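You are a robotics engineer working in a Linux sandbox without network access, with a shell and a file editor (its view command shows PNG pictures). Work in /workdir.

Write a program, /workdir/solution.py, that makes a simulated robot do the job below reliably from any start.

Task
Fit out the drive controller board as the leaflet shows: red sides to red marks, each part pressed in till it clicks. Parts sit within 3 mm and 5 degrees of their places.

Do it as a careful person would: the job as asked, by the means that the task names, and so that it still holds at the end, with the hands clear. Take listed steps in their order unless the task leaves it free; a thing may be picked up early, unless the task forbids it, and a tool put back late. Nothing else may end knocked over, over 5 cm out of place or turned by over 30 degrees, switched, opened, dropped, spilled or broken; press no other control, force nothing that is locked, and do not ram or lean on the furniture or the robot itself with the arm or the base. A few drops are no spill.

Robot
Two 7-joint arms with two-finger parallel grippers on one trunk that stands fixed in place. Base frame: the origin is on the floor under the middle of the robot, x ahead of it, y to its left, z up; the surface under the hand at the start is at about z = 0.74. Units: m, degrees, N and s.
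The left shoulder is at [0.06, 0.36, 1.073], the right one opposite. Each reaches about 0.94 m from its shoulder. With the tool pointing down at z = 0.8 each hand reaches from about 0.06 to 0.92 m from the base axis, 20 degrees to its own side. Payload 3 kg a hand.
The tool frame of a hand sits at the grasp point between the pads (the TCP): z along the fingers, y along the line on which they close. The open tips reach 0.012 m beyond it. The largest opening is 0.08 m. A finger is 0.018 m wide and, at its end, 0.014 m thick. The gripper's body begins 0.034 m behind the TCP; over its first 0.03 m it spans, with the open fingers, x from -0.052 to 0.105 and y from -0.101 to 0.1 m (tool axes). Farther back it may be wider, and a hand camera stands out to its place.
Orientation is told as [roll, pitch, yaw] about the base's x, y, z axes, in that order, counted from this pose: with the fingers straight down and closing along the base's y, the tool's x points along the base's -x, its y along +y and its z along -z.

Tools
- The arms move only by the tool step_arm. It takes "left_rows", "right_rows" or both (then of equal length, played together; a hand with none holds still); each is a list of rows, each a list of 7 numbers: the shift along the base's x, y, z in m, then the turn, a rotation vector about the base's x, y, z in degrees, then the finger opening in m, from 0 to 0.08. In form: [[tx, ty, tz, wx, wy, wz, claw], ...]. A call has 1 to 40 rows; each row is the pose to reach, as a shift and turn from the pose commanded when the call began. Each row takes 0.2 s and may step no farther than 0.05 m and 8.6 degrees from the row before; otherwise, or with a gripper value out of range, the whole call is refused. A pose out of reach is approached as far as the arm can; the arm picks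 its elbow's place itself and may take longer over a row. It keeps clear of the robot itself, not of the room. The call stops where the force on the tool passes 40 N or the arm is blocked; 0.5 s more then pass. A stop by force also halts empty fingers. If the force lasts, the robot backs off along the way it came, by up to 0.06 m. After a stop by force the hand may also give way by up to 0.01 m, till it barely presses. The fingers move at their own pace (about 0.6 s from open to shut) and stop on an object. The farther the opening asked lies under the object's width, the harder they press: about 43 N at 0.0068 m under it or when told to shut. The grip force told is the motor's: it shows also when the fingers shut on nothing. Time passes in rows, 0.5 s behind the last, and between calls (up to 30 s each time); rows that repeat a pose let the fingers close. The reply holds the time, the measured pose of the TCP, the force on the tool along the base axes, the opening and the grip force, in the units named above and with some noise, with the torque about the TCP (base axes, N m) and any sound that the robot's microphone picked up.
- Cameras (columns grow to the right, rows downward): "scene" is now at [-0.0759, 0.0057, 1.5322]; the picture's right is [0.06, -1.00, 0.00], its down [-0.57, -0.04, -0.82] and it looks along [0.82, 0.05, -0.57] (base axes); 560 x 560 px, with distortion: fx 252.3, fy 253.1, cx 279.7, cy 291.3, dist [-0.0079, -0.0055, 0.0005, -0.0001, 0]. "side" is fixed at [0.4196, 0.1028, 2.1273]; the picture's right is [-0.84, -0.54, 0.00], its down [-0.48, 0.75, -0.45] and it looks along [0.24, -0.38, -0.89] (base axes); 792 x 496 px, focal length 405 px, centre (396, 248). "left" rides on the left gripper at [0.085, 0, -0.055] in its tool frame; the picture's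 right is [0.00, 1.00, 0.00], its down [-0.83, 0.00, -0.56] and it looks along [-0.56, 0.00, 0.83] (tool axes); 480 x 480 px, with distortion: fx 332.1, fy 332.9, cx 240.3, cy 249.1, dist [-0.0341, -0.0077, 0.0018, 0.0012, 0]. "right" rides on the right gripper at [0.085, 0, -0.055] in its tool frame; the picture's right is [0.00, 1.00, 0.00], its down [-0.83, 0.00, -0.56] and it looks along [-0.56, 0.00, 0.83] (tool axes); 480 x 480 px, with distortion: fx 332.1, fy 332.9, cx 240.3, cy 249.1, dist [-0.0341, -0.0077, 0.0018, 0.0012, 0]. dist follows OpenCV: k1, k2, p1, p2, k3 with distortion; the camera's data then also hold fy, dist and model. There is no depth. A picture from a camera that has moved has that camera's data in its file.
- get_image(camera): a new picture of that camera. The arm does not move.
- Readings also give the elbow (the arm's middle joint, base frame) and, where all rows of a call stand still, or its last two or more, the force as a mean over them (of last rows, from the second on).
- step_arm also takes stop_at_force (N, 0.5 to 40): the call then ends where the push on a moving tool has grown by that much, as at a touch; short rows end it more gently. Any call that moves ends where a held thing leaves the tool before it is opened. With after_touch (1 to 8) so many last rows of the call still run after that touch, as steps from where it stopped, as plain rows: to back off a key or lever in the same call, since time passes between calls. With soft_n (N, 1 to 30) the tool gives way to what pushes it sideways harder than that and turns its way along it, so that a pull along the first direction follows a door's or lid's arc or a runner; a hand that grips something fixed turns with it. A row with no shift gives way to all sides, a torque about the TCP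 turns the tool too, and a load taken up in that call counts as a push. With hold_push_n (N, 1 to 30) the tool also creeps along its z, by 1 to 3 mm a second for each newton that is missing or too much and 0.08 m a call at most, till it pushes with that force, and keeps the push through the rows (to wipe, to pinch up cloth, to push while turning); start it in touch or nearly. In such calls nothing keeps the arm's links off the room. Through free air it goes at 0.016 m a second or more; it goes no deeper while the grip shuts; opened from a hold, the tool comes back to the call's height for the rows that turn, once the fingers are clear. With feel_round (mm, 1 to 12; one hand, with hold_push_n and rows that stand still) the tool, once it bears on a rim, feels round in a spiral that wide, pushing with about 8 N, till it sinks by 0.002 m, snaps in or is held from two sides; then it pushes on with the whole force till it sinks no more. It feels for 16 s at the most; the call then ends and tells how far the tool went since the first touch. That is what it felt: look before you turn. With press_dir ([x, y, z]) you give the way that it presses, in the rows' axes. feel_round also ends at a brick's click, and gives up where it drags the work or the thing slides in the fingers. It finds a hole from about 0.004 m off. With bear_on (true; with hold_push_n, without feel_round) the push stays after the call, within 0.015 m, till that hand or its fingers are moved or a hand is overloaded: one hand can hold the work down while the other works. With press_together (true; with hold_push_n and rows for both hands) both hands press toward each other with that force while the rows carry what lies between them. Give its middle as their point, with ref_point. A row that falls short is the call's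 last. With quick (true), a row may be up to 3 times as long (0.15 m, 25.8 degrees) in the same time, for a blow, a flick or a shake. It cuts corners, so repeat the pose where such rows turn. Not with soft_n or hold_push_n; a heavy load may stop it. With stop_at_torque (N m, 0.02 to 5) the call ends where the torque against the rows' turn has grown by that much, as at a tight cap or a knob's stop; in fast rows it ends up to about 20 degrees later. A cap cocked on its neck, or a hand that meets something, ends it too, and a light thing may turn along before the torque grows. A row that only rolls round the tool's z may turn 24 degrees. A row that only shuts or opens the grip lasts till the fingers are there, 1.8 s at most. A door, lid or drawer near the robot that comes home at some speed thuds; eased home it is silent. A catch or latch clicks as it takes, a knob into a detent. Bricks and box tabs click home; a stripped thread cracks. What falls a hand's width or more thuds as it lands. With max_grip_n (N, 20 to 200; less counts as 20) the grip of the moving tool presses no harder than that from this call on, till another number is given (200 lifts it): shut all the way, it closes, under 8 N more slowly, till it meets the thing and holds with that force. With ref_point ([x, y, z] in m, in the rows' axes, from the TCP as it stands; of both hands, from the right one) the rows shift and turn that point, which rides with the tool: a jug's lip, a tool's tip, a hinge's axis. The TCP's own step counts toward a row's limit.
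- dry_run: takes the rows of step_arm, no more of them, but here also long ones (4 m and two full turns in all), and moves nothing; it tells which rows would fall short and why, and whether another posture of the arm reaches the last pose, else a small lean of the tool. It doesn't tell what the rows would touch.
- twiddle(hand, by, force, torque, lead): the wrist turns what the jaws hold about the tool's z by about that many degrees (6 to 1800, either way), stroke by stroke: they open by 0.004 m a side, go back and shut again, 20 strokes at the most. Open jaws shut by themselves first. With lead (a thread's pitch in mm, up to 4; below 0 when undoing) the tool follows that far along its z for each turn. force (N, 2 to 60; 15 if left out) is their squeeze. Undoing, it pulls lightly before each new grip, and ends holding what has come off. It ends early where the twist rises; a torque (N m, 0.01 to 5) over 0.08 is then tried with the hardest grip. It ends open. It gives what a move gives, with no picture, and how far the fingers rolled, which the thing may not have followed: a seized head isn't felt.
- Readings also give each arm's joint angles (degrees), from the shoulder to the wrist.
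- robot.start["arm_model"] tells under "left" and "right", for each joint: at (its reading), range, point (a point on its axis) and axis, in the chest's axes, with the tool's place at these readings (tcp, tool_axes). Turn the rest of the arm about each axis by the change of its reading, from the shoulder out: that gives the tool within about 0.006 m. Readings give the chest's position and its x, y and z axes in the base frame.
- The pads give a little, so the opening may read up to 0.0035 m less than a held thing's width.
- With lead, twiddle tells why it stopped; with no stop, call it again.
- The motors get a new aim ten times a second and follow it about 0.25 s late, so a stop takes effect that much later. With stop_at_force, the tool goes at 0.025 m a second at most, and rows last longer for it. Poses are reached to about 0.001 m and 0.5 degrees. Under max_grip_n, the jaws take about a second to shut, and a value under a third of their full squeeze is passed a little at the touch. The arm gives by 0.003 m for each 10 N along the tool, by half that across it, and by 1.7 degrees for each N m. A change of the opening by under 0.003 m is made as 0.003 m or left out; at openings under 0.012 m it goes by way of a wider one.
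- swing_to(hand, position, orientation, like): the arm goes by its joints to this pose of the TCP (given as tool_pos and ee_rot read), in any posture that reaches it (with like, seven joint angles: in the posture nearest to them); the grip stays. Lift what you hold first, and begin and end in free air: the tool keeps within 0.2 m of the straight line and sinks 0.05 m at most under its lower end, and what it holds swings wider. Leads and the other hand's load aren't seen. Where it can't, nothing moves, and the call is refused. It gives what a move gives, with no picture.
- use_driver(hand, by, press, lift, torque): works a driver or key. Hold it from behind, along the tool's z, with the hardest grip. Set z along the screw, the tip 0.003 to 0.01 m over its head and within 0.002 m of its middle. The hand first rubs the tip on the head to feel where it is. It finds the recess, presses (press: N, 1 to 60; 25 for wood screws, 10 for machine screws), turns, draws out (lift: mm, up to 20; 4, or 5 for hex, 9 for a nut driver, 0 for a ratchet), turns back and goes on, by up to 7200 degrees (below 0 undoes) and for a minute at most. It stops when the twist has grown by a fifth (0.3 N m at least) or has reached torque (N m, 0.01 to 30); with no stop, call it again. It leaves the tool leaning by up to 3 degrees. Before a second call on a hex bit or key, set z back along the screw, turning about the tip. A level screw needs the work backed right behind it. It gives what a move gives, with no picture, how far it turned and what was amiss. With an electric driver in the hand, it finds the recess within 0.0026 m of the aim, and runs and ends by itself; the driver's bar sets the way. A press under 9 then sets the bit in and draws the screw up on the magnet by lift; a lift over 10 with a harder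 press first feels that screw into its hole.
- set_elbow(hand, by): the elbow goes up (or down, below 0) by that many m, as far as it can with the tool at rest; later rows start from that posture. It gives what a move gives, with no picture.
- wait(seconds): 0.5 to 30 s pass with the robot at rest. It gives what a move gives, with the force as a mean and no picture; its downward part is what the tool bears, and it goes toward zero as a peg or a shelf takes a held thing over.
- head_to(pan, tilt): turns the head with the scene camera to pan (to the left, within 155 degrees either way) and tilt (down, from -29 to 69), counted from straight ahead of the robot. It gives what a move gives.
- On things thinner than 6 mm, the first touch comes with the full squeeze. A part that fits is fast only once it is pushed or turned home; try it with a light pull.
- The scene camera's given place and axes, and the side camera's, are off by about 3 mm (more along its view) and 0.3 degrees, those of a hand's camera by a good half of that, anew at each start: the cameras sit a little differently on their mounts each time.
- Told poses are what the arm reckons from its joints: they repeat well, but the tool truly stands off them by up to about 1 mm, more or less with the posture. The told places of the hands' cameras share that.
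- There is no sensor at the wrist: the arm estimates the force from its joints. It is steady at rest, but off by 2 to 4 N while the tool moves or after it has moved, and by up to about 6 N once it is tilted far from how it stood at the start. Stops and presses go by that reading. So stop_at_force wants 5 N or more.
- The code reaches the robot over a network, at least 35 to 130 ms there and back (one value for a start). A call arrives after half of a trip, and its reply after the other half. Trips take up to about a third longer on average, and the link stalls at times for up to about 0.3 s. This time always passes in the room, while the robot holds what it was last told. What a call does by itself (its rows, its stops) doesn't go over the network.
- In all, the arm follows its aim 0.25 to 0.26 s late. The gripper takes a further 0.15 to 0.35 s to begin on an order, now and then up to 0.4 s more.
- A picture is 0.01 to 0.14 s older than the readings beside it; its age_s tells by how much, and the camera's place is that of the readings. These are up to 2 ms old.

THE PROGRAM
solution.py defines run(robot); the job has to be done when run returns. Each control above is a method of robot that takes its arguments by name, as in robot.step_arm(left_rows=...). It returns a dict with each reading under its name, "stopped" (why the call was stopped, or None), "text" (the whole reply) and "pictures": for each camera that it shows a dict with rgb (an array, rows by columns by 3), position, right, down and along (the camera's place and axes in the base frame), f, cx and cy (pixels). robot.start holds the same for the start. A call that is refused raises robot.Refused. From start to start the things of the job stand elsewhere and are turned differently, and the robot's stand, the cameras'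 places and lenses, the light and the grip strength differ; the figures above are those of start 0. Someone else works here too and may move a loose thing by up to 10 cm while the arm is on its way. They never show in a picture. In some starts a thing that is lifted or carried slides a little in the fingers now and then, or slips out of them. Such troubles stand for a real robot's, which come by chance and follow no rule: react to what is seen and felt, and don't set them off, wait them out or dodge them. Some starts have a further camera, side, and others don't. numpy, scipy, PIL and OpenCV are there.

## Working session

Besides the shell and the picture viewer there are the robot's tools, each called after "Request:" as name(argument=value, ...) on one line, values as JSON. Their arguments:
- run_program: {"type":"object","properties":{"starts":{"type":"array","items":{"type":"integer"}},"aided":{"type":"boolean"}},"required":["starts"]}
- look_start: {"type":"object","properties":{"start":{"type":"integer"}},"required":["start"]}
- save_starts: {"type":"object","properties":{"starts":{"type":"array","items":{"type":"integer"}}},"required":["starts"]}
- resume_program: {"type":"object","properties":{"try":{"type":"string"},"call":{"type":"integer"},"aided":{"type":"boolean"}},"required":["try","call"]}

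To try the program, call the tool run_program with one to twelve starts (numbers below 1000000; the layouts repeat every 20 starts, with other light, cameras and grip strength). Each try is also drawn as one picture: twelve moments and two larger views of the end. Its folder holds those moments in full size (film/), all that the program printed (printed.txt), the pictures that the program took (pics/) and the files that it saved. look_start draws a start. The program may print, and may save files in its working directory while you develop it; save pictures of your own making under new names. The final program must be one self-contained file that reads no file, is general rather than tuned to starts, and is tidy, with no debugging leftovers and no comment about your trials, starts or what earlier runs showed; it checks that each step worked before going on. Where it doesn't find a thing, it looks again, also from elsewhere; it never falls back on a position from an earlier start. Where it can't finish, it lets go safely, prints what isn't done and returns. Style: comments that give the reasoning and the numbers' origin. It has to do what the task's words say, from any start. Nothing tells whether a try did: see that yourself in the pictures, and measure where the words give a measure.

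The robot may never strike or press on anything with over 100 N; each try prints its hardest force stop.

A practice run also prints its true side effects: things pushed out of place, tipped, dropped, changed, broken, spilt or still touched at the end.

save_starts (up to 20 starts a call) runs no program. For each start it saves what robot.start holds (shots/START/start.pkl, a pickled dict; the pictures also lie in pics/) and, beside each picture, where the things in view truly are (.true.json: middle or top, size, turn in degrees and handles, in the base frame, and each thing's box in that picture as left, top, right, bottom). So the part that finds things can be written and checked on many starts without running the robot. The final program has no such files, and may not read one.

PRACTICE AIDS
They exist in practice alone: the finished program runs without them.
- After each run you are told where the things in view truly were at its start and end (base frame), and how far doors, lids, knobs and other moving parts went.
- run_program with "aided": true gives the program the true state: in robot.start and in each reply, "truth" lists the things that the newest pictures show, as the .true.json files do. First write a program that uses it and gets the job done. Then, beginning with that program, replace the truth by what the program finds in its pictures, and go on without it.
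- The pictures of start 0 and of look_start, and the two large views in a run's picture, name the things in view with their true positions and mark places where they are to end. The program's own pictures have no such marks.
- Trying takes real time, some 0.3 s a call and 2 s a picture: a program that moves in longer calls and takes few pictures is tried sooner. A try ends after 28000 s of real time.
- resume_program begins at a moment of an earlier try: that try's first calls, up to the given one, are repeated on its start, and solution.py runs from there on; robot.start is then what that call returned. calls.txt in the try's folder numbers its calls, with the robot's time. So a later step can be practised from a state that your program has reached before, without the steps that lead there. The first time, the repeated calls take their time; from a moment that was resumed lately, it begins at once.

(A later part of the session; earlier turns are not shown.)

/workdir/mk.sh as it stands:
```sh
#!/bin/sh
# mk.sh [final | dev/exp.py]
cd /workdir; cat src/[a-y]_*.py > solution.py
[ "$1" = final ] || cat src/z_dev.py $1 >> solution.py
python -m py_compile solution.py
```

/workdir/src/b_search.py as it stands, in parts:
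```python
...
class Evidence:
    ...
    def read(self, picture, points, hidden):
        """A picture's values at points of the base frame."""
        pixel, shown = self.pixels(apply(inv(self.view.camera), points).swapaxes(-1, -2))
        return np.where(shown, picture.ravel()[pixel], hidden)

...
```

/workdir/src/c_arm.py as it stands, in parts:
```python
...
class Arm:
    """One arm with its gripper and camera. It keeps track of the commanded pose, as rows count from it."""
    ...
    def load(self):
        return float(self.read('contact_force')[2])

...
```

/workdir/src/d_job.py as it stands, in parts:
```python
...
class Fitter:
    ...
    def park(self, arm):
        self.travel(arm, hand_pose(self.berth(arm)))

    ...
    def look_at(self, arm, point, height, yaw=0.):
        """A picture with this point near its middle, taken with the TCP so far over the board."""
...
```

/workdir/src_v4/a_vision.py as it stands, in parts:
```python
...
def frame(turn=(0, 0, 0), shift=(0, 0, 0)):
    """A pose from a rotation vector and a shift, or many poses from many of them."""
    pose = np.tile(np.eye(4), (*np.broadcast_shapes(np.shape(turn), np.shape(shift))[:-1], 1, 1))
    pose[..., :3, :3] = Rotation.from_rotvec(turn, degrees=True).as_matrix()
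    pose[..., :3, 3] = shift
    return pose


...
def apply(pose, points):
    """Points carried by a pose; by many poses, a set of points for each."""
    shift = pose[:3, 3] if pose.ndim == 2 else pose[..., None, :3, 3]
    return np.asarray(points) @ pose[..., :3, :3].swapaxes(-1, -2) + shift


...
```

```bash
cd /workdir && python dev/tr.py 015_start44,015_start50 all 900; ls runs/015_start44 runs/015_start44/film; grep -n "NOT THERE\|SWING\|swung" runs/015_start44/trace.txt | cut -c1-330 | head -14
```

```text
== 015_start44
MOTOR 3 #37 gap20.2 {DROP u 0.1} {!drop} {S0r110 1.30 t89[-348 164 -22] T 1.0 t90} {S1r20 1.26 t90[-348 164 -22] T 1.0 t90} {MOVE 7.2 l z w19.9 L26 L20>t90} {!fingers did not} {S2r110 1.28 t89[-348 164 -21] T 1.3 t90} {MOVE 8.9 l z w19.9 L29 L25>t90} {!fingers did not} {S3r110 1.28 t85[-348 164 -22] T 1.1 t90} {MOVE 8.8 l z w19.9 L17 L10>t90} {!fingers did not} {S4r110 1.25 t91[-348 164 -21] T 1.0 t90} {MOVE 11.4 l z w19.9 L28 L20>t90} {!fingers did not} {S5r110 1.27 t89[-348 164 -22] T 1.0 t90} {MOVE 11.3 l z w19.9 L16 L10>t90} {!fingers did not} {S6r110 1.23 t91[-348 164 -21] T 1.0 t90} {MOVE 10.4 l x w21.1 L29 L25>t95} {!fingers did not} {S7r110 1.23 t85[-348 164 -21] T 1.3 t90} {!there is no way} {S8r110 1.22 t91[-348 164 -22] T 1.0 t90} {MOVE 11.9 l x w21.1 L14 L15>t90} {!fingers did not} {S9r110 1.26 t90[-348 164 -21] T 1.2 t90} {!there is no way} {S10r110 1.22 t91[-348 164 -21] T 
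10 A #344 gap4.3 {DROP u 0.5} {!drop} {S20r110 1.07 t179[136 140 -7] T 1.2 t180} {S21r20 0.96 t179[136 140 -7] T 1.2 t180} {MOVE 5.4 r x w4.2 L1 L0>t180} gap3.2 {S22r110 1.10 t178[88 -56 10] T 0.4 t180} {MOVE 3.2 r x w5.4 L41 L40>t100} gap3.6 {S23r110 1.27 t89[95 -60 10] T 0.5 t89} {MOVE 1.2 r x w5.4 L59 SOCK L30} gap4.3 LL 3.4:7 3.9:12 5.1:17 8.7:18* |8.7 
RADIO #444 gap32.8 {DROP away } {!drop} {S24r110 0.49 t50[-112 90 14] T 224.3 t180} {S25r110 0.42 t45[-161 77 29] T 205.7 t180} {S26r110 0.42 t45[156 110 -7] T 405.0 t180} {S27r110 0.32 t99[186 -196 -13] T 368.5 t180} {S28r110 0.87 t180[-175 -123 -21] T 1.1 t180} {S29r20 0.28 t68[-166 -99 -16] T 25.4 t180} {S30r110 0.33 t133[-170 122 4] T 245.4 t180} {S31r110 0.36 t46[179 18 23] T 383.8 t180} {S32r110 0.49 t40[160 113 -9] T 409.0 t180} {S33r110 0.79 t165[-220 -52 -4] T 84.7 t180} {S34r20 0.96 t165[-220 -52 -4] T 84.2 t180} {MOVE 4.7 r x w33.9 L5 L5>t175} {VETO retrieve} {MOVE 4.7 l x w33.9 L5 L5>t175} gap34.9 {S35r110 0.89 t175[91 -57 13] T 276.3 t180} {S36r20 0.73 t173[91 -57 13] T 276.4 t180} {S37r110 0.80 t172[91 -57 14] T 276.0 t180} {S38r20 0.75 t165[91 -57 13] T 275.8 t180} {S39r110 0.92 t171[91 -57 12] T 276.4 t180} {S40r20 0.72 t165[91 -57 13] T 276.1 t180} {S41r110 0.48 t6[90 -5
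RELAY 1 #1301 {!hand met someth} {!hand met someth} {!hand met someth} {!hand met someth} {!hand met someth} {!hand met someth} {!hand met someth} {!hand met someth} {!hand met someth} {!hand met someth} {!hand met someth} {!hand met someth} {!hand met someth} {!hand met someth} {!hand met someth} {!hand met someth} {!hand met someth} {!hand met someth} {!hand met someth} {!hand met someth} {SWING} {!hand met someth} 
== 015_start50
MOTOR 3 #37 gap20.5 {DROP u 0.1} {!drop} {S0r110 1.15 t177[-277 160 -8] T 1.0 t180} {S1r20 1.30 t179[-277 159 -7] T 0.6 t180} {MOVE 4.3 l x w21.1 L6 L5>t180} gap20.5 {S2r110 0.90 t179[93 -59 9] T 0.6 t180} {S3r20 0.69 t178[93 -59 10] T 0.9 t180} {S4r110 0.86 t178[93 -59 9] T 0.8 t180} {S5r20 0.70 t179[93 -59 9] T 0.7 t180} {S6r110 0.87 t180[93 -59 10] T 1.0 t180} {S7r20 0.63 t179[93 -59 9] T 0.9 t180} {S8r110 1.03 t173[92 -58 10] T 0.4 t180} {S9r20 0.67 t178[93 -59 9] T 0.8 t180} {S10r110 0.67 t93[106 -58 25] T 21.6 t180} {S11r20 0.61 t178[93 -59 9] T 1.0 t180} {S12r110 0.40 t75[53 -72 31] T 47.1 t180} {S13r110 0.50 t151[-6 53 20] T 148.8 t180} {S14r110 0.60 t50[-40 18 26] T 153.9 t180} {S15r20 0.39 t142[-58 53 21] T 132.8 t2} {S16r110 0.58 t104[94 43 37] T 105.5 t180} {S17r110 0.36 t60[430 -170 2] T 357.0 t180} {S18r110 0.34 t72[425 -76 -14] T 334.0 t180} {S19r110 0.52 t160[-46 60 19] T
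15 A #418 gap4.3 {DROP u 0.1} {!drop} {S32r110 1.44 t1[198 132 -5] T 0.5 t0} {MOVE 0.0 r x w5.3 L1 SOCK L0} gap4.3 LLLL 2.9:9 5.3:12 8.0:14* |8.0 
RADIO #466 gap32.8 {DROP u 1.0} {!drop} {S33r110 1.15 t21[-14 -15 14] T 0.7 t21} {MOVE 1.6 r y w21.8 L9 L10>t0} gap21.2 {S34r110 1.27 t0[92 -58 6] T 0.6 t0} {MOVE 0.0 r x w33.9 L0 SOCK L0} gap32.8 LL 2.4:10 2.9:17 4.2:20 7.5:22* |7.5 
RELAY 1 #536 gap22.3 {DROP away } {!drop} {S35r110 0.21 t154[121 42 31] T 69.8 t0} {S36r110 0.54 t82[177 59 -9] T 13.0 t0} {S37r110 0.46 t112[-156 123 -9] T 339.8 t0} {S38r110 0.19 t166[-55 -232 40] T 380.5 t0} {S39r110 0.38 t126[172 -7 -2] T 73.0 t0} {S40r110 0.37 t85[-181 162 -16] T 373.8 t0} {S41r110 0.52 t92[174 61 -6] T 10.4 t0} {S42r110 0.40 t120[-257 103 17] T 437.4 t0} {S43r110 0.46 t98[234 62 -9] T 55.2 t0} {S44r110 0.60 t114[-228 -47 -8] T 422.7 t0} {S45r110 0.41 t114[237 -10 -5] T 94.9 t0} {S46r110 0.36 t128[-287 163 -12] T 476.3 t0} {S47r110 0.42 t110[200 160 -13] T 98.2 t0} {S48r110 0.95 t90[356 105 -16] T 0.7 t90} {S49r20 0.52 t92[356 106 -17] T 0.6 t90} {S50r110 0.59 t124[-293 123 -7] T 477.2 t0} {!hand met someth} {!hand met someth} {!hand met someth} {!hand met someth} {!hand met someth} {!hand met someth} {!hand met someth} {S51r110 0.33 t116[103 75 44] T 87.8 t0} {S52r
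runs/015_start44:
calls.txt
film
film.png
log.pkl
pics
printed.txt
solution.py
trace.txt

runs/015_start44/film:
00_0s.png
01_55s.png
02_95s.png
03_222s.png
04_429s.png
05_678s.png
06_1093s.png
07_1435s.png
08_1794s.png
09_2219s.png
10_2597s.png
11_3168s.png
21:  #19 t31 l feel_board<calibrate pos [ 636.4 -158.3  779.9] d [-0.2   0.23 10.17] [0.0, 0.1, 0.1] F [-0.3, 0.0, 0.2] gap 0.0 NOT THERE [37.7, 65.6, 7.4, 58.0, -8.0, 56.9, 45.1] ["stopped in row 6 (left hand): the force on the tool changed by as much as was asked; the commanded pose now lies on the row's line, as far along as 
38:  #35 t55 r feel_board<calibrate pos [ 639.5 -158.6  779.7] d [-0.08 -0.02  9.8 ] [0.0, 0.0, 0.1] F [0.6, -1.0, 0.6] gap 0.0 NOT THERE [14.5, 37.5, 4.6, 111.7, -5.4, 31.0, 22.7] ["stopped in row 6 (right hand): the force on the tool changed by as much as was asked; the commanded pose now lies on the row's line, as far along a
91:  #83 t169 l reach_for<retrieve pos [843.7 277.2 765.6] d [ 0.46 -0.38 10.64] [0.3, 25.7, -151.5] F [-0.8, -0.4, 1.6] gap 25.9 NOT THERE [-1.2, 61.5, 10.5, 74.6, -48.0, 29.7, -110.2] ["stopped in row 9 (left hand): the force on the tool changed by as much as was asked; the commanded pose now lies on the row's line, as far alo
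110:  #101 t230 l reach_for<retrieve pos [849.9 281.4 765.5] d [0.49 0.18 6.51] [1.5, 28.7, -152.4] F [0.3, -0.2, 0.8] gap 26.3 NOT THERE [-0.6, 61.9, 8.4, 74.6, -50.7, 25.8, -108.0] ["stopped in row 10 (left hand): the force on the tool changed by as much as was asked; the commanded pose now lies on the row's line, as far along
129:  #118 t288 l reach_for<retrieve pos [844.4 279.2 763.3] d [0.11 0.14 6.02] [-5.1, -16.4, 28.4] F [-0.9, 0.7, 0.7] gap 25.6 NOT THERE [10.8, 61.7, -5.9, 73.8, -1.0, 28.5, 37.2] ["stopped in row 10 (left hand): the force on the tool changed by as much as was asked; the commanded pose now lies on the row's line, as far along a
148:  #136 t350 l reach_for<retrieve pos [842.8 276.9 766.5] d [ 0.34 -0.02 10.26] [-1.2, 28.6, -151.4] F [-0.4, 0.0, 1.5] gap 25.6 NOT THERE [-0.6, 61.2, 10.1, 75.0, -54.2, 30.3, -104.1] ["stopped in row 9 (left hand): the force on the tool changed by as much as was asked; the commanded pose now lies on the row's line, as far a
167:  #153 t408 l reach_for<retrieve pos [856.3 284.8 764.4] d [-0.53  0.15  9.39] [-1.2, -15.9, 8.1] F [0.0, -0.3, 1.5] gap 35.6 NOT THERE [5.3, 63.9, 0.4, 68.5, -5.5, 31.9, 17.6] ["stopped in row 10 (left hand): the force on the tool changed by as much as was asked; the commanded pose now lies on the row's line, as far along a
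186:  #170 t466 l reach_for<retrieve pos [858.2 281.6 766.8] d [ 0.05 -0.11  4.87] [1.3, -28.5, -22.2] F [-1.7, -1.6, 2.1] gap 46.8 NOT THERE [-6.7, 63.3, 14.6, 77.7, -11.0, 13.2, -14.8] ["stopped in row 10 (left hand): the force on the tool changed by as much as was asked; the commanded pose now lies on the row's line, as far a
221:  #200 t573 l reach_for<retrieve pos [846.  285.6 766. ] d [ 0.42 -0.88  9.84] [1.6, -13.7, -21.5] F [-1.1, 0.0, 2.0] gap 46.8 NOT THERE [-5.5, 63.5, 14.6, 70.4, -16.9, 34.5, -8.7] ["stopped in row 9 (left hand): the force on the tool changed by as much as was asked; the commanded pose now lies on the row's line, as far alon
472:  #410 t1279 r lay_down<retrieve pos [ 639.9 -158.   783.7] d [-0.32  0.24  1.73] [0.2, 39.8, 60.3] F [0.4, 0.5, 1.7] gap 3.6 NOT THERE [18.4, 55.6, 10.4, 76.0, -29.0, 85.8, -21.3] ["stopped in row 7 (right hand): the force on the tool changed by as much as was asked; the commanded pose now lies on the row's line, as far alo
666:  #581 t1626 l lay_down<retrieve pos [ 639.  -158.2  789. ] d [-0.69 -0.06  9.5 ] [0.2, 4.6, 45.1] F [0.6, 0.4, 1.0] gap 34.9 NOT THERE [36.1, 65.6, 8.4, 56.8, -3.7, 58.5, 86.7] ["stopped in row 4 (left hand): the force on the tool changed by as much as was asked; the commanded pose now lies on the row's line, as far along a
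928:  #824 t2123 r lay_down<retrieve pos [ 640.3 -158.6  786. ] d [-0.08 -0.59  3.57] [0.1, -45.3, -45.3] F [0.8, -1.6, 0.2] gap 34.9 NOT THERE [73.4, 53.9, -49.1, 118.0, -25.4, 17.6, 109.8] ["stopped in row 7 (right hand): the force on the tool changed by as much as was asked; the commanded pose now lies on the row's line, as f
1378:  #1244 t2953 l travel<look_at pos [822.9 174.1 911.1] d [ -0.79   1.5  -57.96] [-0.2, -0.2, -69.7] F [0.7, 1.1, 2.1] gap 79.9 NOT THERE [164.0, -85.0, -91.7, 49.7, -84.8, 91.9, -36.0] ['left hand out of reach, approached as far as the arm can: row 2 (row 2: joint 1 at its end (1 is at the shoulder); short by 0.023 m and 0.
1379:  !SWING from [822.9 174.1 911.1] [164.  -85.  -91.7  49.7 -84.8  91.9 -36. ]
```

View /workdir/runs/015_start50/film.png

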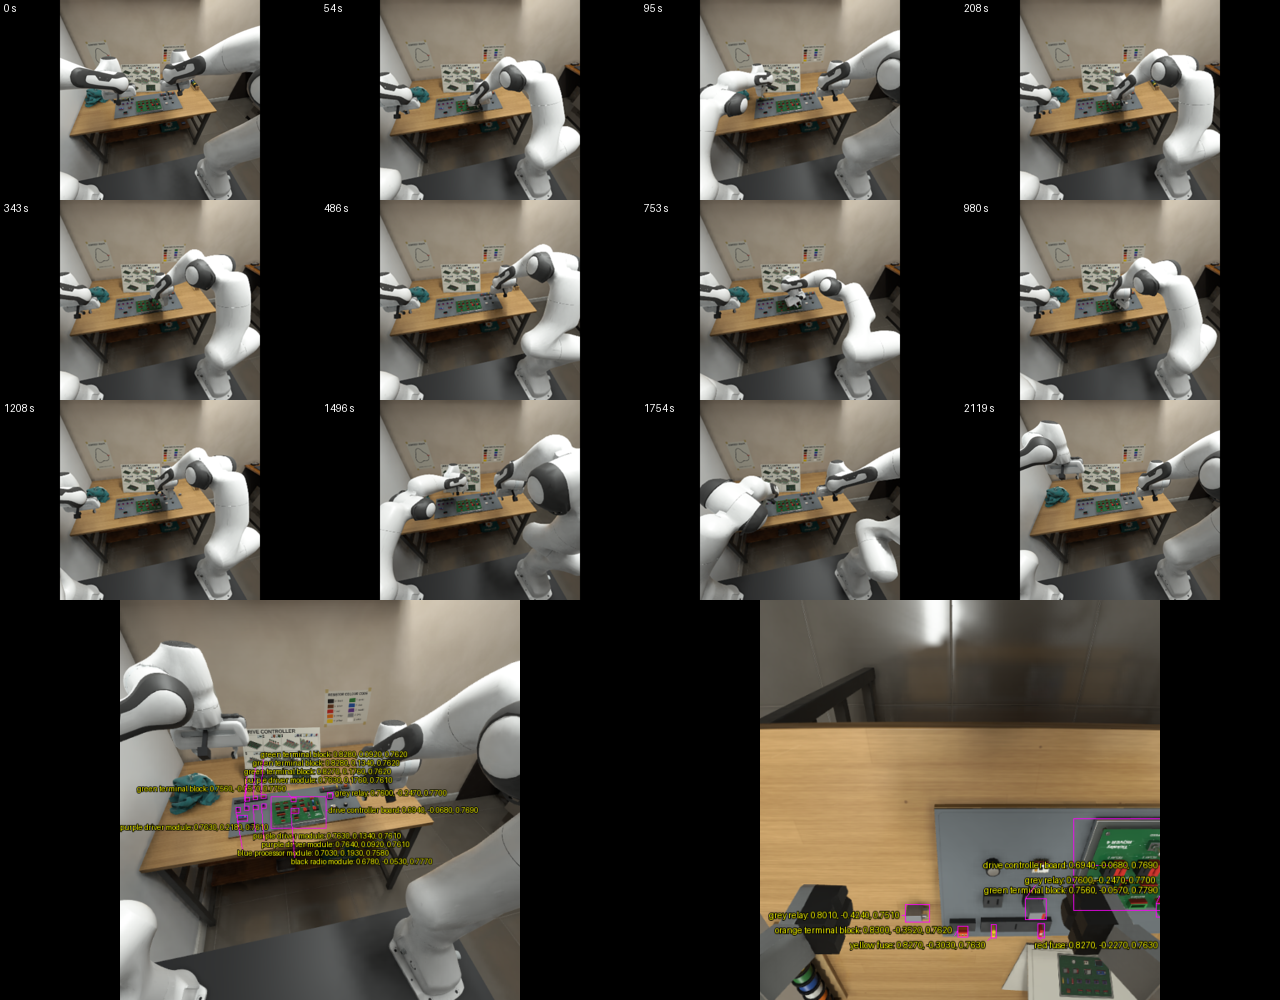

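```bash
cd /workdir && for r in 44 50; do echo == $r; grep -n "NOT THERE" runs/015_start$r/trace.txt | grep -v "feel_board\|reach_for<\|lay_down<" | sed 's/; the commanded.*//' | cut -c1-300 | head -5; done; cat runs/015_start50/printed.txt | cut -c1-400
```

```text
== 44
1378:  #1244 t2953 l travel<look_at pos [822.9 174.1 911.1] d [ -0.79   1.5  -57.96] [-0.2, -0.2, -69.7] F [0.7, 1.1, 2.1] gap 79.9 NOT THERE [164.0, -85.0, -91.7, 49.7, -84.8, 91.9, -36.0] ['left hand out of reach, approached as far as the arm can: row 2 (row 2: joint 1 at its end (1 is at the shou
1381:  #1246 t2961 l travel<look_at pos [796.3 157.2 904.6] d [-20.48  34.12  40.54] [4.7, 0.6, 44.7] F [0.8, 1.4, 1.1] gap 79.9 NOT THERE [164.0, -85.8, -90.0, 53.4, -86.7, 97.2, 82.2] ['left hand out of reach, approached as far as the arm can: row 21 (row 21: joint 1 at its end (1 is at the should
1390:  #1252 t2971 l travel<look_at pos [697.2 191.5 864. ] d [112.92 -76.45   0.01] [0.1, -0.3, -34.3] F [0.8, -0.1, 0.7] gap 79.9 NOT THERE [136.8, -82.3, -96.1, 96.6, -83.1, 82.9, 18.3] ['the left forearm leant on something, up to 49 N', 'hardest press of base, trunk or arm so far: 37 N', 'stoppe
1393:  #1255 t2975 l travel<park pos [687.6 182.6 898.1] d [ 187.6  -177.4   -70.89] [0.1, -0.4, -33.0] F [0.7, 0.9, 0.5] gap 79.9 NOT THERE [136.3, -79.5, -93.8, 98.4, -80.3, 84.4, 20.9] ['the left forearm leant on something, up to 68 N', 'hardest press of base, trunk or arm so far: 37 N', 'stopped
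1396:  #1258 t2978 l travel<park pos [677.6 175.5 929.9] d [ 177.6  -184.5   -39.09] [0.2, -0.3, -31.3] F [1.1, 1.3, 0.1] gap 79.9 NOT THERE [135.8, -76.7, -91.6, 99.7, -77.4, 86.0, 23.6] ['the left forearm leant on something, up to 92 N', 'hardest press of base, trunk or arm so far: 37 N', 'stopped
== 50
626:  #549 t1046 r grip<advance pos [ 801.6 -398.6  789.1] d [ 0.47 -0.36  1.76] [0.1, 0.2, -0.9] F [-1.9, -2.0, 4.7] gap 32.4 NOT THERE [1.2, 56.3, -5.8, 73.9, 6.4, 50.3, -5.2] ['stopped in row 1 (right hand): the force on the tool passed its limit at 40 N (the readings are from after the stop)
799:  #714 t1362 l travel<park pos [643.6 261.1 881.9] d [143.6  -98.9  -86.49] [0.1, -0.3, -0.2] F [0.8, -0.8, 0.4] gap 79.9 NOT THERE [132.7, -42.5, -118.9, 115.2, -48.5, 52.3, 40.3] ['the left forearm leant on something, up to 50 N', 'stopped in row 3 (left hand): the force on the tool passed its
802:  #717 t1365 l travel<park pos [639.7 263.1 913.2] d [139.7  -96.9  -55.19] [0.1, -0.2, -0.1] F [0.3, -1.5, -0.3] gap 79.9 NOT THERE [129.3, -39.7, -114.7, 116.0, -45.5, 54.6, 38.7] ['the left forearm leant on something, up to 45 N', 'stopped in row 2 (left hand): the arm was blocked
805:  #720 t1368 l travel<park pos [630.5 267.  944.9] d [130.5  -93.   -23.49] [0.1, -0.2, -0.1] F [0.3, -0.8, -0.4] gap 79.9 NOT THERE [124.5, -36.4, -109.6, 117.5, -42.2, 56.6, 36.9] ['the left forearm leant on something, up to 57 N', 'stopped in row 2 (left hand): the arm was blocked
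808:  #723 t1371 l travel<park pos [619.  273.3 973.9] d [119.   -86.7    5.51] [0.1, -0.2, -0.2] F [0.3, 0.0, -1.5] gap 79.9 NOT THERE [120.8, -28.5, -107.2, 119.9, -33.6, 55.7, 31.6] ['the left forearm leant on something, up to 83 N', 'stopped in row 2 (left hand): the arm was blocked
[3, 10, 12, 16] ['FAILED RELAY 1 the hand met something on its way'] real 3706 s, 1134 calls; RELAY 1:handmetsomeonitsway RELAY 1:handmetsomeonitsway RELAY 1:handmetsomeonitsway RELAY 1:handmetsomeonitsway RELAY 1:handmetsomeonitsway RELAY 1:handmetsomeonitsway RELAY 1:handmetsomeonitsway RELAY 1:SWING RELAY 1:SWING RELAY 1:handdoesnotgetwheritshou RELAY 1:SWING RELAY 1:handdoesnotgetwheritshou RE
```

```bash
cd /workdir && head -c 900 runs/015_start50/calls.txt; echo; cat dev/plan.py | head -60; python - <<'E'
import pickle
s=pickle.load(open('shots/4/start.pkl','rb'))
import json
print(json.dumps(s['arm_model']['left'])[:1500])
print(s['left_elbow'],s['left_joint angles'])
E
```

```text
1 0.1 s dry_run
2 2.2 s step_arm
3 2.3 s dry_run
4 4.4 s step_arm
5 4.5 s get_image
6 8.9 s dry_run
7 11.4 s step_arm
8 11.5 s dry_run
9 14.8 s step_arm
10 14.8 s get_image
11 15.4 s dry_run
12 18.5 s step_arm
13 18.6 s get_image
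14 19.1 s dry_run
15 24.4 s step_arm
16 24.5 s get_image
17 25.0 s dry_run
18 28.4 s step_arm
19 30.0 s step_arm
20 31.3 s step_arm
21 32.3 s step_arm
22 32.4 s dry_run
23 36.1 s step_arm
24 36.2 s dry_run
25 38.9 s step_arm
26 39.0 s get_image
27 39.5 s dry_run
28 42.6 s step_arm
29 42.7 s get_image
30 43.2 s dry_run
31 48.6 s step_arm
32 48.6 s get_image
33 49.1 s dry_run
34 52.5 s step_arm
35 54.2 s step_arm
36 55.6 s step_arm
37 56.5 s step_arm
38 56.6 s dry_run
39 58.3 s step_arm
40 58.4 s get_image
41 63.1 s dry_run
42 65.1 s step_arm
43 65.1 s dry_run
44 68.2 s step_arm
45 68.3 s get_image
46 72.7 s dry_run
47 75.2 s step_arm
48 75.2 s get_image
49 75.4 s
exec(open('/workdir/dev/loc.py').read())
R79=pickle.load(open('/workdir/dev/loc79.pkl','rb'))
class FR: start=pickle.load(open('/workdir/shots/0/start.pkl','rb'))
ARMS=[Arm(FR,s) for s in ('right','left')]
def desc(m):
    end=m.leave@inv(m.grip); ax='xyz'[np.abs(m.grip[:3,1]).argmax()]
    return '%.1f %s %s w%.0f L%.0f%s'%(m.cost,m.arm.side[0],ax,m.width,lean_of(m.take),' SOCK L%.0f'%lean_of(m.leave) if m.final else ' L%.0f>t%.0f'%(lean_of(m.leave),tilt_of(end)))
def chain(i):
    d=D[i]; rel=setup(d); pose=R79[i][0][1]; out=[]; views=d['views']; g=grips_of(d['step'][0]); t0=time.time(); t=tilt_of(pose)
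    tried=[]
    for n in range(7):
        P=Planner(d['step'],pose,rel,views,tried)
        if n: P.evidence=[type('E',(),{'known':0,'read':lambda s,a,p,h:np.ones(p.shape[:-1])})()]
        m=next(P.moves(ARMS),None)
        if m is None: out.append('NONE'); break
        out.append(desc(m)); tried.append(m)
        if m.final: break
        pose=m.leave@inv(m.grip); up=pose[2,:3]; rest=g.settled(unit(up+np.random.normal(0,.02,3))[None])[0]
        rest=g.ups[(g.ups@rest).argmax()]
        pose=turned(pose,Rotation.align_vectors(UP,pose[:3,:3]@rest)[0].as_rotvec(degrees=True),pose[:3,3])
        pose=raised(pose,rel.board[2,3]-apply(pose,g.hull)[:,2].min()); views=views[:1]
    return '%d %s t%.0f (%.0fs): '%(i,d['step'][1],t,(time.time()-t0)/len(out))+' | '.join(out)
def chains(idx):
    import multiprocessing as mp
    cv2.setNumThreads(1)
    with mp.get_context('fork').Pool(2) as p:
        for l in p.imap(chain,sorted(idx,key=lambda i:D[i]['step'][0].name),3): print(l,flush=True)
{"at": [16.69, 10.26, 3.51, 113.52, -0.73, 56.24, 20.57], "range": [[-164.0, 164.0], [-99.0, 99.0], [-164.0, 164.0], [6.0, 174.0], [-164.0, 164.0], [-33.0, 179.0], [-209.0, 119.0]], "point": [[0.06, 0.36, 0.0], [0.06, 0.36, 0.0], [0.1139, 0.3438, 0.3109], [0.1901, 0.3157, 0.2963], [0.5323, 0.1885, 0.1514], [0.5323, 0.1885, 0.1514], [0.6147, 0.1576, 0.0444]], "axis": [[0.0, 0.0, -1.0], [0.2872, 0.9579, 0.0], [-0.1707, 0.0512, -0.984], [0.3443, 0.9388, -0.0109], [-0.7784, 0.292, 0.5558], [0.351, 0.9364, -0.0002], [0.0001, 0.0002, 1.0]], "slides": [false, false, false, false, false, false, false], "tcp": [0.6147, 0.1576, -0.0556], "tool_axes": [[-1.0, -0.0003, 0.0001], [-0.0003, 1.0, -0.0002], [-0.0001, -0.0002, -1.0]]}
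[0.1901, 0.3159, 1.3688] [16.7, 10.3, 3.5, 113.5, -0.7, 56.2, 20.6]
```

```bash
cd /workdir && sed -n 770,800p runs/015_start50/trace.txt | cut -c1-170; ls runs | tr '\n' ' '
```

```text
  #688 t1309 r travel<look_at pos [ 694.7 -411.9  861.5] d [ 0.13 -0.62 -1.86] [0.1, -0.2, 70.0] F [-0.4, -0.4, 0.7] gap 79.6  
  #689 look 177 look_at<search
  #691 t1312 r travel<look_at pos [ 676.2 -385.6  861.5] d [-0.28 -0.17 -1.86] [0.1, 0.1, -0.2] F [0.6, -1.1, 1.3] gap 79.6  
  #692 look 178 look_at<search
  MATCH BOARD track_board<search 0.04 [  0.18  -0.06 -89.83 698.16 -73.36 768.36]
  FIT BOARD track_board<search [176, 177, 178] d [-0.    0.    0.03  0.43 -0.15  0.01] sup 0.71 at [694.41 -67.79 768.36]
  FIT BOARD track_board<search [176, 177, 178] d [-0.    0.    0.01  0.53 -0.13  0.02] sup 0.71 at [694.43 -67.89 768.38]
  !SEARCH 48 reach 110 merit 0.95 tilt 90 on board [356. 105. -16.] truth off 0.7 tilt 90
  #694 t1323 r travel<look_at pos [ 797.6 -416.1  837.1] d [-0.28 -0.36 -1.28] [0.0, 0.0, -70.0] F [-0.8, -0.1, 0.1] gap 79.6  
  #695 look 179 look_at<search
  #697 t1328 r travel<look_at pos [ 797.2 -433.2  836.8] d [-0.68 -1.02 -1.58] [-0.1, 0.2, 70.0] F [-0.4, -0.4, 0.3] gap 79.6  
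  #698 look 180 look_at<search
  #700 t1332 r travel<look_at pos [ 791.9 -424.4  836.9] d [-0.22 -0.44 -1.48] [0.0, -0.1, 0.0] F [-1.3, -1.0, -0.4] gap 79.6  
  #701 look 181 look_at<search
  MATCH BOARD track_board<search 0.01 [  0.18  -0.05 -89.82 699.23 -73.89 768.38]
  FIT BOARD track_board<search [179, 180, 181] d [-0.    0.   -0.03  0.23  0.03 -0.02] sup 0.28 at [694.46 -68.12 768.35]
  FIT BOARD track_board<search [179, 180, 181] d [-0.    0.   -0.03  0.25  0.03 -0.03] sup 0.32 at [694.46 -68.14 768.35]
  !SEARCH 49 reach 20 merit 0.52 tilt 92 on board [356. 106. -17.] truth off 0.6 tilt 90
  #703 t1343 r travel<park pos [ 499.6 -360.5  967. ] d [-0.4  -0.5  -1.38] [-0.1, -0.2, 0.0] F [0.7, -0.6, -0.1] gap 79.6  
  #705 t1346 l travel<look_at pos [692.6 265.9 862.3] d [-0.46 -0.98 -1.08] [-0.2, 0.0, -69.9] F [0.6, 0.9, 0.4] gap 79.9  
  #706 look 182 look_at<search
  #708 t1351 l travel<look_at pos [692.3 214.5 863.2] d [-0.76 -0.69 -0.18] [0.0, 0.2, 70.2] F [-0.1, 0.0, -0.1] gap 79.9  
  #709 look 183 look_at<search
  #711 t1354 l travel<look_at pos [675.2 240.5 863.1] d [ 0.23 -0.53 -0.28] [0.0, 0.1, -0.2] F [0.9, -0.9, -0.1] gap 79.9  
  #712 look 184 look_at<search
  MATCH BOARD track_board<search 0.00 [  0.18  -0.05 -89.82 700.43 -61.89 768.38]
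  FIT BOARD track_board<search [182, 183, 184] d [-0.01 -0.03  0.18 -0.49  0.67  0.01] sup 0.87 at [695.1  -67.39 768.39]
  FIT BOARD track_board<search [182, 183, 184] d [-0.01 -0.02 -0.24 -1.46  3.07 -0.01] sup 0.15 at [697.5  -66.41 768.38]
  !SEARCH 50 reach 110 merit 0.59 tilt 124 on board [-293.  123.   -7.] truth off 477.2 tilt 0
  #714 t1362 l travel<park pos [643.6 261.1 881.9] d [143.6  -98.9  -86.49] [0.1, -0.3, -0.2] F [0.8, -0.8, 0.4] gap 79.9 NOT THERE [132.7, -42.5, -118.9, 115.2, -48.5, 5
  !SETBACK the hand met something on its way
002_start1 003_start0 004_start16 005_start16 006_start0 006_start12 006_start13 006_start15 006_start5 006_start9 007_start16 008_start1 008_start2 008_start3 008_start4 009_start0 010_start10 010_start11 010_start12 010_start13 010_start14 010_start15 010_start17 010_start5 010_start6 010_start7 010_start8 010_start9 011_start0 012_start20 012_start21 012_start22 012_start23 012_start24 012_start25 012_start26 012_start27 012_start28 012_start29 012_start30 012_start31 013_start26 014_start32 014_start33 014_start34 014_start35 014_start36 014_start37 014_start38 014_start39 014_start40 014_start41 014_start42 014_start43 015_start44 015_start45 015_start46 015_start47 015_start48 015_start49 015_start50 015_start51 015_start52 015_start53 015_start54 015_start55 
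```

```bash
cd /workdir && cp -r src src_v5 && cat > dev/e_elbow.py <<'E'
def _run(robot):
    f=Fitter(robot); f.board=frame((0,0,-90),(694,-68,768)); Arm.look=lambda s:None
    L=f.arms[1]
    def st(tag): print(tag,L.read('joint angles').round().astype(int).tolist(),(L.read('elbow')*1000).round().astype(int).tolist())
    for n,(x,y) in enumerate([(-200,130),(-310,130),(-70,10),(-200,-110),(-310,-110),(-200,10)]*2):
        p=apply(f.board,(x,y,0))
        for yaw in (-70,70,0): f.look_at(L,p,95,yaw)
        st('look %d'%n)
        if n%2: f.park(L); st('  park')
        if n in (4,8):
            t=L.tool; r=robot.set_elbow(hand='left',by=.3); L.reply=r; st('  ELBOW %.1f'%r['time_s']); print((L.tool-t)[:3,3],r['text'][:200].split('time_s')[0],r['stopped'])
E
./mk.sh dev/e_elbow.py
```

```text
(no output)
```

Request:
run_program(starts=[50], aided=true)

```text
start 50: the program ran to its end; ended at 151 s after 88 calls; force stops 0; side effects: none; picture: runs/016_start50/film.png
truly, at the start (base frame, m): drive controller board middle [0.694, -0.068, 0.769], turned -90.0 degrees; purple driver module middle [0.763, 0.218, 0.761], turned -90.0 degrees; green terminal block middle [0.827, 0.218, 0.762], turned -90.0 degrees; purple driver module middle [0.763, 0.176, 0.761], turned -90.0 degrees; green terminal block middle [0.827, 0.176, 0.762], turned -90.0 degrees; purple driver module middle [0.763, 0.134, 0.761], turned -90.0 degrees; green terminal block middle [0.827, 0.134, 0.762], turned -90.0 degrees; purple driver module middle [0.763, 0.092, 0.761], turned -90.0 degrees; green terminal block middle [0.828, 0.092, 0.762], turned -90.0 degrees; orange terminal block middle [0.83, -0.352, 0.762], turned -90.0 degrees; red fuse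 middle [0.827, -0.227, 0.763], turned -90.0 degrees; blue fuse middle [0.827, -0.265, 0.763], turned -90.0 degrees; yellow fuse middle [0.827, -0.303, 0.763], turned -90.0 degrees; blue processor module middle [0.703, 0.193, 0.758], turned -90.0 degrees; black radio module middle [0.703, 0.112, 0.758], turned -90.0 degrees; grey relay middle [0.76, -0.247, 0.77], turned -90.0 degrees
truly, at the end (base frame, m): drive controller board middle [0.694, -0.068, 0.769], turned -90.0 degrees; purple driver module middle [0.763, 0.218, 0.761], turned -90.0 degrees; green terminal block middle [0.827, 0.218, 0.762], turned -90.0 degrees; purple driver module middle [0.763, 0.176, 0.761], turned -90.0 degrees; green terminal block middle [0.827, 0.176, 0.762], turned -90.0 degrees; purple driver module middle [0.763, 0.134, 0.761], turned -90.0 degrees; green terminal block middle [0.827, 0.134, 0.762], turned -90.0 degrees; purple driver module middle [0.763, 0.092, 0.761], turned -90.0 degrees; green terminal block middle [0.828, 0.092, 0.762], turned -90.0 degrees; orange terminal block middle [0.83, -0.352, 0.762], turned -90.0 degrees; red fuse middle [0.827, -0.227, 0.763], turned -90.0 degrees; blue fuse middle [0.827, -0.265, 0.763], turned -90.0 degrees; yellow fuse middle [0.827, -0.303, 0.763], turned -90.0 degrees; blue processor module middle [0.703, 0.193, 0.758], turned -90.0 degrees; black radio module middle [0.703, 0.112, 0.758], turned -90.0 degrees; grey relay middle [0.76, -0.247, 0.77], turned -90.0 degrees
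look 0 [18, 56, -1, 63, 1, 62, 17] [353, 268, 1183]
look 1 [10, 49, -1, 75, 1, 56, 9] [349, 311, 1217]
  park [4, -10, -4, 146, -1, 43, 1] [89, 364, 1398]
look 2 [32, 43, -2, 86, 2, 51, 29] [295, 217, 1249]
look 3 [27, 19, -2, 128, 2, 33, 23] [221, 282, 1346]
  park [13, -10, -13, 146, -3, 43, 2] [88, 372, 1398]
look 4 [31, 15, -17, 136, 8, 30, 7] [207, 300, 1359]
  ELBOW 62.5 [31, 15, -17, 136, 8, 30, 8] [207, 300, 1359]
[ 0.  -0.1  0. ]  None
look 5 [35, 35, -16, 102, 12, 45, 12] [275, 238, 1287]
  park [26, -11, -27, 146, -7, 43, 5] [88, 387, 1397]
look 6 [30, 57, -20, 63, 19, 62, 9] [342, 233, 1178]
look 7 [24, 52, -22, 74, 20, 58, -1] [342, 266, 1209]
  park [32, -11, -32, 146, -8, 44, 6] [89, 393, 1397]
look 8 [49, 46, -24, 86, 21, 53, 19] [268, 171, 1239]
  ELBOW 112.8 [43, 44, -16, 86, 14, 52, 22] [278, 188, 1245]
[0.2 0.4 0.3]  None
look 9 [42, 20, -17, 128, 10, 34, 18] [210, 256, 1344]
  park [29, -11, -29, 146, -8, 44, 6] [89, 390, 1397]
look 10 [47, 17, -32, 135, 17, 32, 2] [200, 274, 1355]
look 11 [46, 38, -28, 102, 24, 46, 6] [262, 208, 1279]
  park [46, -14, -46, 146, -14, 44, 11] [89, 415, 1394]
real 107 s, 88 calls;
```

```bash
cd /workdir && cat dev/new.py dev/ed.py | cut -c1-220; python dev/tr.py 015_start48,015_start51 all 1500
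```

```text
# loader for logs of runs >= 007
import sys,pickle,time; sys.path.insert(0,'/workdir/dev')
import numpy as np
np.set_printoptions(suppress=True,linewidth=200,precision=2)
exec(''.join(open('/workdir/src/'+f).read() for f in sorted(__import__('os').listdir('/workdir/src')) if f[0]!='z' and f.endswith('.py')))
from view import sheet
def log(run):
    L=pickle.load(open(f'/workdir/runs/{run}/log.pkl','rb')); V=[]
    for i,d in enumerate(L['views']):
        p=dict(d['pic']); p['rgb']=cv2.imdecode(p['rgb'],1)
        v=View(p,d['tool'],d['mount'],d['gap']); v.rgb=p['rgb']; v.n=i
        for k in ('tag','hand','truth','step','call','gap'): setattr(v,k,d[k])
        V.append(v)
    return V,L['fits'],L['states']
def vec(T): return np.r_[turn_of(T),T[:3,3]]
def crop(view,point,n=66,scale=3,marks=()):
    c=view.project(np.array(point,float)); M=np.array([[scale,0,(n-c[0])*scale],[0,scale,(n-c[1])*scale]])
    im=cv2.warpAffine(view.rgb,M,(2*n*scale,2*n*scale),flags=cv2.INTER_CUBIC)
    for px,col in marks:
        for q in px@M[:,:2].T+M[:,2]: cv2.circle(im,(int(round(q[0])),int(round(q[1]))),0,col,-1)
    return im[::-1,::-1].copy()
def over(view,shape,pose,others=(),ground='mat',scale=3,n=66):
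    P=visible_edges(view,shape,pose,others,ground)[0]
    return crop(view,apply(pose,shape.middle),n,scale,[(view.project(apply(pose,P)),(255,255,0))])
KINDS={k.name:k for k,*_ in STEPS}
def sub(f,a,b,n=1):
    s=open(f).read(); assert s.count(a)>=1,(f,a); assert n!=1 or s.count(a)==1,(f,a,s.count(a)); open(f,'w').write(s.replace(a,b))
def between(f,a,b,new):
    s=open(f).read(); i=s.index(a); j=s.index(b,i); open(f,'w').write(s[:i]+new+s[j:])
V,K,S,A,P,J,Z=['/workdir/src/'+x for x in ('a_vision.py','b_kit.py','b_search.py','c_arm.py','c_plan.py','d_job.py','z_dev.py')]
== 015_start48
MOTOR 4 #37 gap20.3 {DROP u 0.3} {!drop} {S0r110 1.12 t90[-221 103 -11] T 0.8 t90} {S1r20 1.21 t90[-221 103 -11] T 0.8 t90} {MOVE 2.7 l x w21.1 L5 L5>t90} gap20.3 {S2r110 0.98 t87[89 -56 6] T 0.7 t90} {MOVE 1.6 r x w21.1 L42 L40>t5} gap20.3 {S3r110 1.50 t52[90 -55 7] T 0.6 t53} {MOVE 0.4 r x w21.1 L42 SOCK L10} gap20.3 LLL 7.6:1 7.9:8 8.0:12 8.1:18 9.1:24* |9.0 
10 A #148 gap4.2 {DROP away } {!drop} {S4r110 0.73 t78[86 -17 11] T 204.3 t87} {S5r20 0.62 t41[87 -19 11] T 205.0 t87} {S6r110 0.78 t164[-180 -0 -3] T 421.7 t87} {S7r20 -0.02 t132[-177 -22 3] T 427.3 t87} {S8r110 0.79 t43[87 -17 11] T 203.3 t87} {S9r20 0.59 t41[87 -18 12] T 204.6 t87} {S10r110 0.88 t49[-164 -66 -12] T 433.8 t87} {S11r20 0.65 t142[-159 -69 -3] T 430.4 t87} {S12r110 0.60 t58[154 -24 5] T 175.1 t87} {S13r20 0.49 t46[178 -12 -11] T 155.7 t87} {S14r110 0.40 t168[-10 17 19] T 259.2 t87} {S15r110 0.86 t29[-158 134 -7] T 376.8 t87} {S16r20 0.76 t145[-161 129 5] T 380.4 t87} {MOVE 4.3 l x w5.4 L20 L45>t95} gap2.1 gap10.9 {!grip missed} {S17r110 0.78 t30[-203 134 -6] T 422.2 t87} {S18r20 0.72 t148[-201 124 9] T 420.6 t87} {S19r110 0.75 t143[-203 129 6] T 422.5 t87} {S20r20 0.77 t27[-202 133 -6] T 421.6 t87} {MOVE 0.8 l y w19.1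 L9 SOCK L20} {VETO retrieve} {MOVE 0.9 l y w19.1 L18 SOCK L10} gap20.3 LLL 3.1:7 3.3:12 3.5:17 3.7:24 4.0:28 5.4:33 |5.4 {!part is not in } {S21r110 0.67 t52[87 -16 11] T 203.3 t87} {S22r20 0.69 t42[87 -18 11] T 204.5 t87} {S23r110 0.73 t43[87 -17 11] T 203.8 t87} {S24r20 0.60 t40[87 -18 11] T 205.1 t87} {S25r110 0.43 t40[48 21 7] T 207.5 t87} {S26r110 0.81 t55[-163 131 -1] T 382.5 t87} {S27r20 0.82 t30[-160 134 -6] T 379.7 t87} {MOVE 0.6 l y w19.1 L10 SOCK L20} {!fingers did not} {S28r110 0.78 t25[-161 133 -7] T 380.4 t87} {S29r20 0.76 t25[-158 133 -7] T 377.7 t87} {MOVE 1.5 l y w19.1 L10 SOCK L15} {VETO retrieve} {MOVE 2.3 l y w19.1 L35 SOCK L1
RADIO #1015 {!fingers did not} {S64r110 1.12 t0[-157 -60 -10] T 0.4 t0} {MOVE 1.1 r y w21.8 L0 L0>t0} {VETO retrieve} {MOVE 1.1 r y w21.8 L0 L0>t0} {VETO retrieve} {MOVE 1.1 l y w21.8 L0 L0>t0} gap20.8 {S65r110 0.98 t46[99 -51 11] T 0.6 t46} {MOVE 1.5 r y w21.8 L16 L25>t5} gap21.1 {S66r110 1.34 t8[103 -53 8] T 0.7 t7} {MOVE 1.7 r x w33.9 L8 L0>t0} {!fingers did not} {S67r110 1.32 t8[103 -53 8] T 0.5 t7} {MOVE 1.9 r y w21.8 L22 L25>t5} gap20.5 {S68r110 1.29 t1[108 -50 6] T 0.3 t0} {MOVE 1.4 r x w33.9 L7 SOCK L8} {!fingers did not} {S69r110 1.30 t1[108 -50 7] T 0.5 t0} {MOVE 2.5 r x w33.9 L19 SOCK L20} gap32.8 {!part slipped ou}  SLIP(close_on<retrieve) {S70r110 1.31 t0[108 -50 6] T 0.3 t0} {MOVE 3.4 r y w21.8 L45 L35>t10} gap20.8 {S71r110 1.32 t0[107 -50 7] T 0.3 t0} {MOVE 3.9 r x w33.9 L0 SOCK L0} {!fingers did not} {S72r110 1.33 t1[107 -50 6] T 0.2 t0} {MOVE 4.4 r y w21.8 L35 L30>t5} gap20.8 {S73r110 1.32 t1[103 -51 7] T 0.7 t0} {MOVE 5.0 r x w33.9 L19 L15>t5} {!fingers did not} {S74r110 1.23 t1[103 -51 6] T 0.7 t0} {MOVE 5.3 r y w14.8 L1 L0>t0} gap13.8 {S75r110 1.35 t0[98 -54 7] T 0.7 t0} {MOVE 5.4 r y w21.8 L0 L0>t0} gap21.1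 {S76r110 1.31 t1[101 -52 6] T 0.4 t0} {MOVE 6.0 r x w33.9 L19 SOCK L20} {!fingers did not} {S77r110 1.31 t1[101 -52 6] T 0.5 t0} {MOVE 6.9 r y w21.8 L45 L35>t10} gap20.8 {S78r110 1.29 t1[108 -50 7] T 0.2 t0} {MOVE 6.7 r x w33.9 L30 L25>t5} gap32.8 {S79r110 1.30 t1[91 -44 7] T 0.7 t0} {MOVE 7.0 r y w21.8 L35 L30>t5} gap20.8 {S80r110 1.27 t0[107 -51 7] T
RELAY 2 #1401 gap22.1 {DROP u 0.2} {!drop} {S83r110 0.70 t19[237 69 2] T 5.4 t0} {S84r20 0.75 t4[238 64 2] T 1.6 t0} {MOVE 0.1 r x w22.5 L8 SOCK L8} gap22.4 LLL 3.9:8 5.2:13 6.2:18 8.0:21 8.1:28 8.2:36 |8.2 P 6.0:2 6.2:8 6.2:15 6.2:23 6.3:30 9.6:30* |9.6 
== 015_start51
PACK #37 gap15.2 {DROP away } {!drop} {S0r110 0.23 t133[-30 -101 -17] T 415.9 t90} {S1r110 0.28 t137[34 -101 -17] T 361.8 t90} {S2r110 0.31 t58[-184 5 -6] T 526.9 t90} {S3r110 0.27 t126[-192 -102 -18] T 563.9 t90} {S4r110 0.24 t141[31 -105 -15] T 367.0 t90} {S5r110 0.54 t126[-24 181 -16] T 366.3 t90} {S6r110 0.61 t90[-161 183 -18] T 501.6 t90} {S7r20 0.32 t126[-182 180 -15] T 521.4 t90} {S8r110 0.35 t35[-180 6 -10] T 523.0 t90} {S9r110 0.48 t66[325 97 -13] T 13.2 t90} {S10r110 0.33 t43[180 -7 -9] T 188.4 t90} {S11r110 0.34 t103[-302 -100 -20] T 666.6 t90} {S12r110 0.52 t126[139 180 -13] T 210.3 t90} {S13r110 0.40 t13[-246 136 -6] T 581.7 t90} {S14r110 0.36 t109[-414 109 17] T 749.9 t90} {S15r110 1.43 t90[335 101 -21] T 0.7 t90} {S16r20 1.61 t89[333 101 -22] T 0.5 t90} {MOVE 4.9 r x w16.0 L1 L0>t90} {!fingers did not} {S17r110 1.61 t91[334 101 -21] T 0.6 t90} {MOVE 5.6 r z w19.9 L5 L5>t90} {!fingers did not} {S18r110 1.58 t89[334 101 -22] T 0.4 t90} {MOVE 6.3 r x w16.0 L5 L5>t90} {!fingers did not} {S19r110 1.64 t90[334 101 -22] T 0.6 t90} {MOVE 6.9 r z w19.9 L1 L0>t90} {!fingers did not} {S20r110 1.53 t90[334 101 -22] T 0.3 t90} {MOVE 7.3 r x w16.0 L5 L5>t90}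 {!fingers did not} {S21r110 1.56 t88[334 101 -22] T 0.4 t90} {MOVE 8.1 r z w19.8 L19 L15>t90} {!fingers did not} {S22r110 1.55 t90[333 101 -22] T 0.5 t90} {MOVE 8.7 r x w16.0 L5 L5>t90} {!fingers did not} {S23r110 1.60 t89[334 101 -22] T 0.6 t90} {MOVE 9.5 r x w16.0 L9 L10>t90} {!fingers did not} {S24r110 1.59 t91[333 10
15 A #501 gap4.2 {DROP u 0.4} {!drop} {S32r110 1.01 t39[186 86 -9] T 6.8 t141} {MOVE 0.7 r x w5.4 L14 SOCK L25} gap3.4 LLLL 7.2:1 8.5:6 8.5:14 8.5:20 8.5:26 8.6:33 |8.3 PP 1.7:11 1.8:18 |1.8 {!part does not c} {S33r110 1.15 t2[85 27 11] T 7.3 t180} {MOVE 0.0 r x w5.3 L6 SOCK L8} gap3.4 LLLLL 7.2:-0 8.4:5 8.4:12 8.4:18 8.5:25 9.1:30 9.2:37 |9.3 PP 1.6:12 1.7:19 |1.3 {!part does not c} {S34r110 1.15 t3[85 27 11] T 7.3 t180} {MOVE 1.2 r y w19.1 L8 SOCK L5} gap18.4 LLLLL 7.7:0 8.8:7 8.9:14 9.0:21 8.9:27 8.9:34 |9.1 PPP 1.3:11 1.4:19 |0.9 {!part does not c} {S35r110 1.10 t3[84 26 11] T 7.0 t180} {MOVE 1.4 r x w5.4 L12 SOCK L10} gap3.4 LLLLLL 8.0:-0 9.2:6 9.7:12 9.7:18 9.7:24 10.2:31 10.4:36 |10.4 PP 1.3:12 1.4:18 |1.4 {!part does not c} {S36r110 1.13 t4[85 26 11] T 7.0 t180} {MOVE 2.2 r x w5.4 L10 SOCK L10} gap3.4 LLL 7.2:0 8.5:7 8.5:14 8.5:21 8.8:27 8.9:32 |8.8 PP 1.0:12 1.1:19 |1.1 {!part does not c} {S37r110 1.14 t2[85 27 11] T 7.2 t180} {MOVE 2.4 r y w19.1 L3 SOCK L5} gap18.4 LLL 8.0:1 8.6:6 8.6:11 8.8:19 9.1:28 9.1:31 |9.3 PP 1.2:13 1.4:17 1.4:23 1.5:30 1.6:38 3.8:1STOP |2.5 {!part does not c} {S38r110 1.14 t90[69 2 10] T 0.6 t89} {MOVE 2.7 l x w5.4 L10 L10>t90} {VETO retrieve} {MOVE 2.8 r x w5.4 L10 L10>t90} gap4.0 {S39r110 1.04 t90[89 -57 10] T 0.5 t89} {MOVE 1.2 r x w5.4 L60 SOCK L30} gap4.4 LL 3.1:9 5.5:12 8.1:14* |8.1 
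GYRO #849 gap20.6 {DROP u 0.5} {!drop} {S40r110 0.97 t172[144 -47 -11]} {S41r20 0.83 t172[144 -48 -11]} {MOVE 4.8 r y w15.9 L3 L5>t170} gap14.8 {S42r110 1.10 t172[97 -50 6]} {MOVE 3.4 r y w17.9 L42 L45>t85} gap16.8 {S43r110 0.94 t78[100 -62 10]} {MOVE 1.5 r y w17.9 L38 L30>t10} gap17.2 {S44r110 1.27 t1[90 -59 7]} {MOVE 0.0 r x w22.1 L3 SOCK L4} gap20.6 LLL 2.3:11 3.0:18 5.1:20 |5.1 PPP 6.1:6 7.0:11 7.5:18 8.9:23* |8.0 
RELAY 2 #984 gap22.2 {DROP u 0.5} {!drop} {S45r110 0.93 t90[145 33 -9] T 0.6 t90} {MOVE 2.6 r x w22.4 L1 L0>t90} gap22.2 {S46r110 1.35 t91[92 -57 8] T 0.7 t90} {MOVE 1.7 r x w22.4 L41 L50>t0} gap22.2 {S47r110 1.00 t0[99 -65 17] T 0.6 t0} {MOVE 0.0 r x w22.5 L8 SOCK L8} gap22.2 LLL 2.4:12 4.0:14 4.9:18 7.9:20 9.6:25* |9.6 
```

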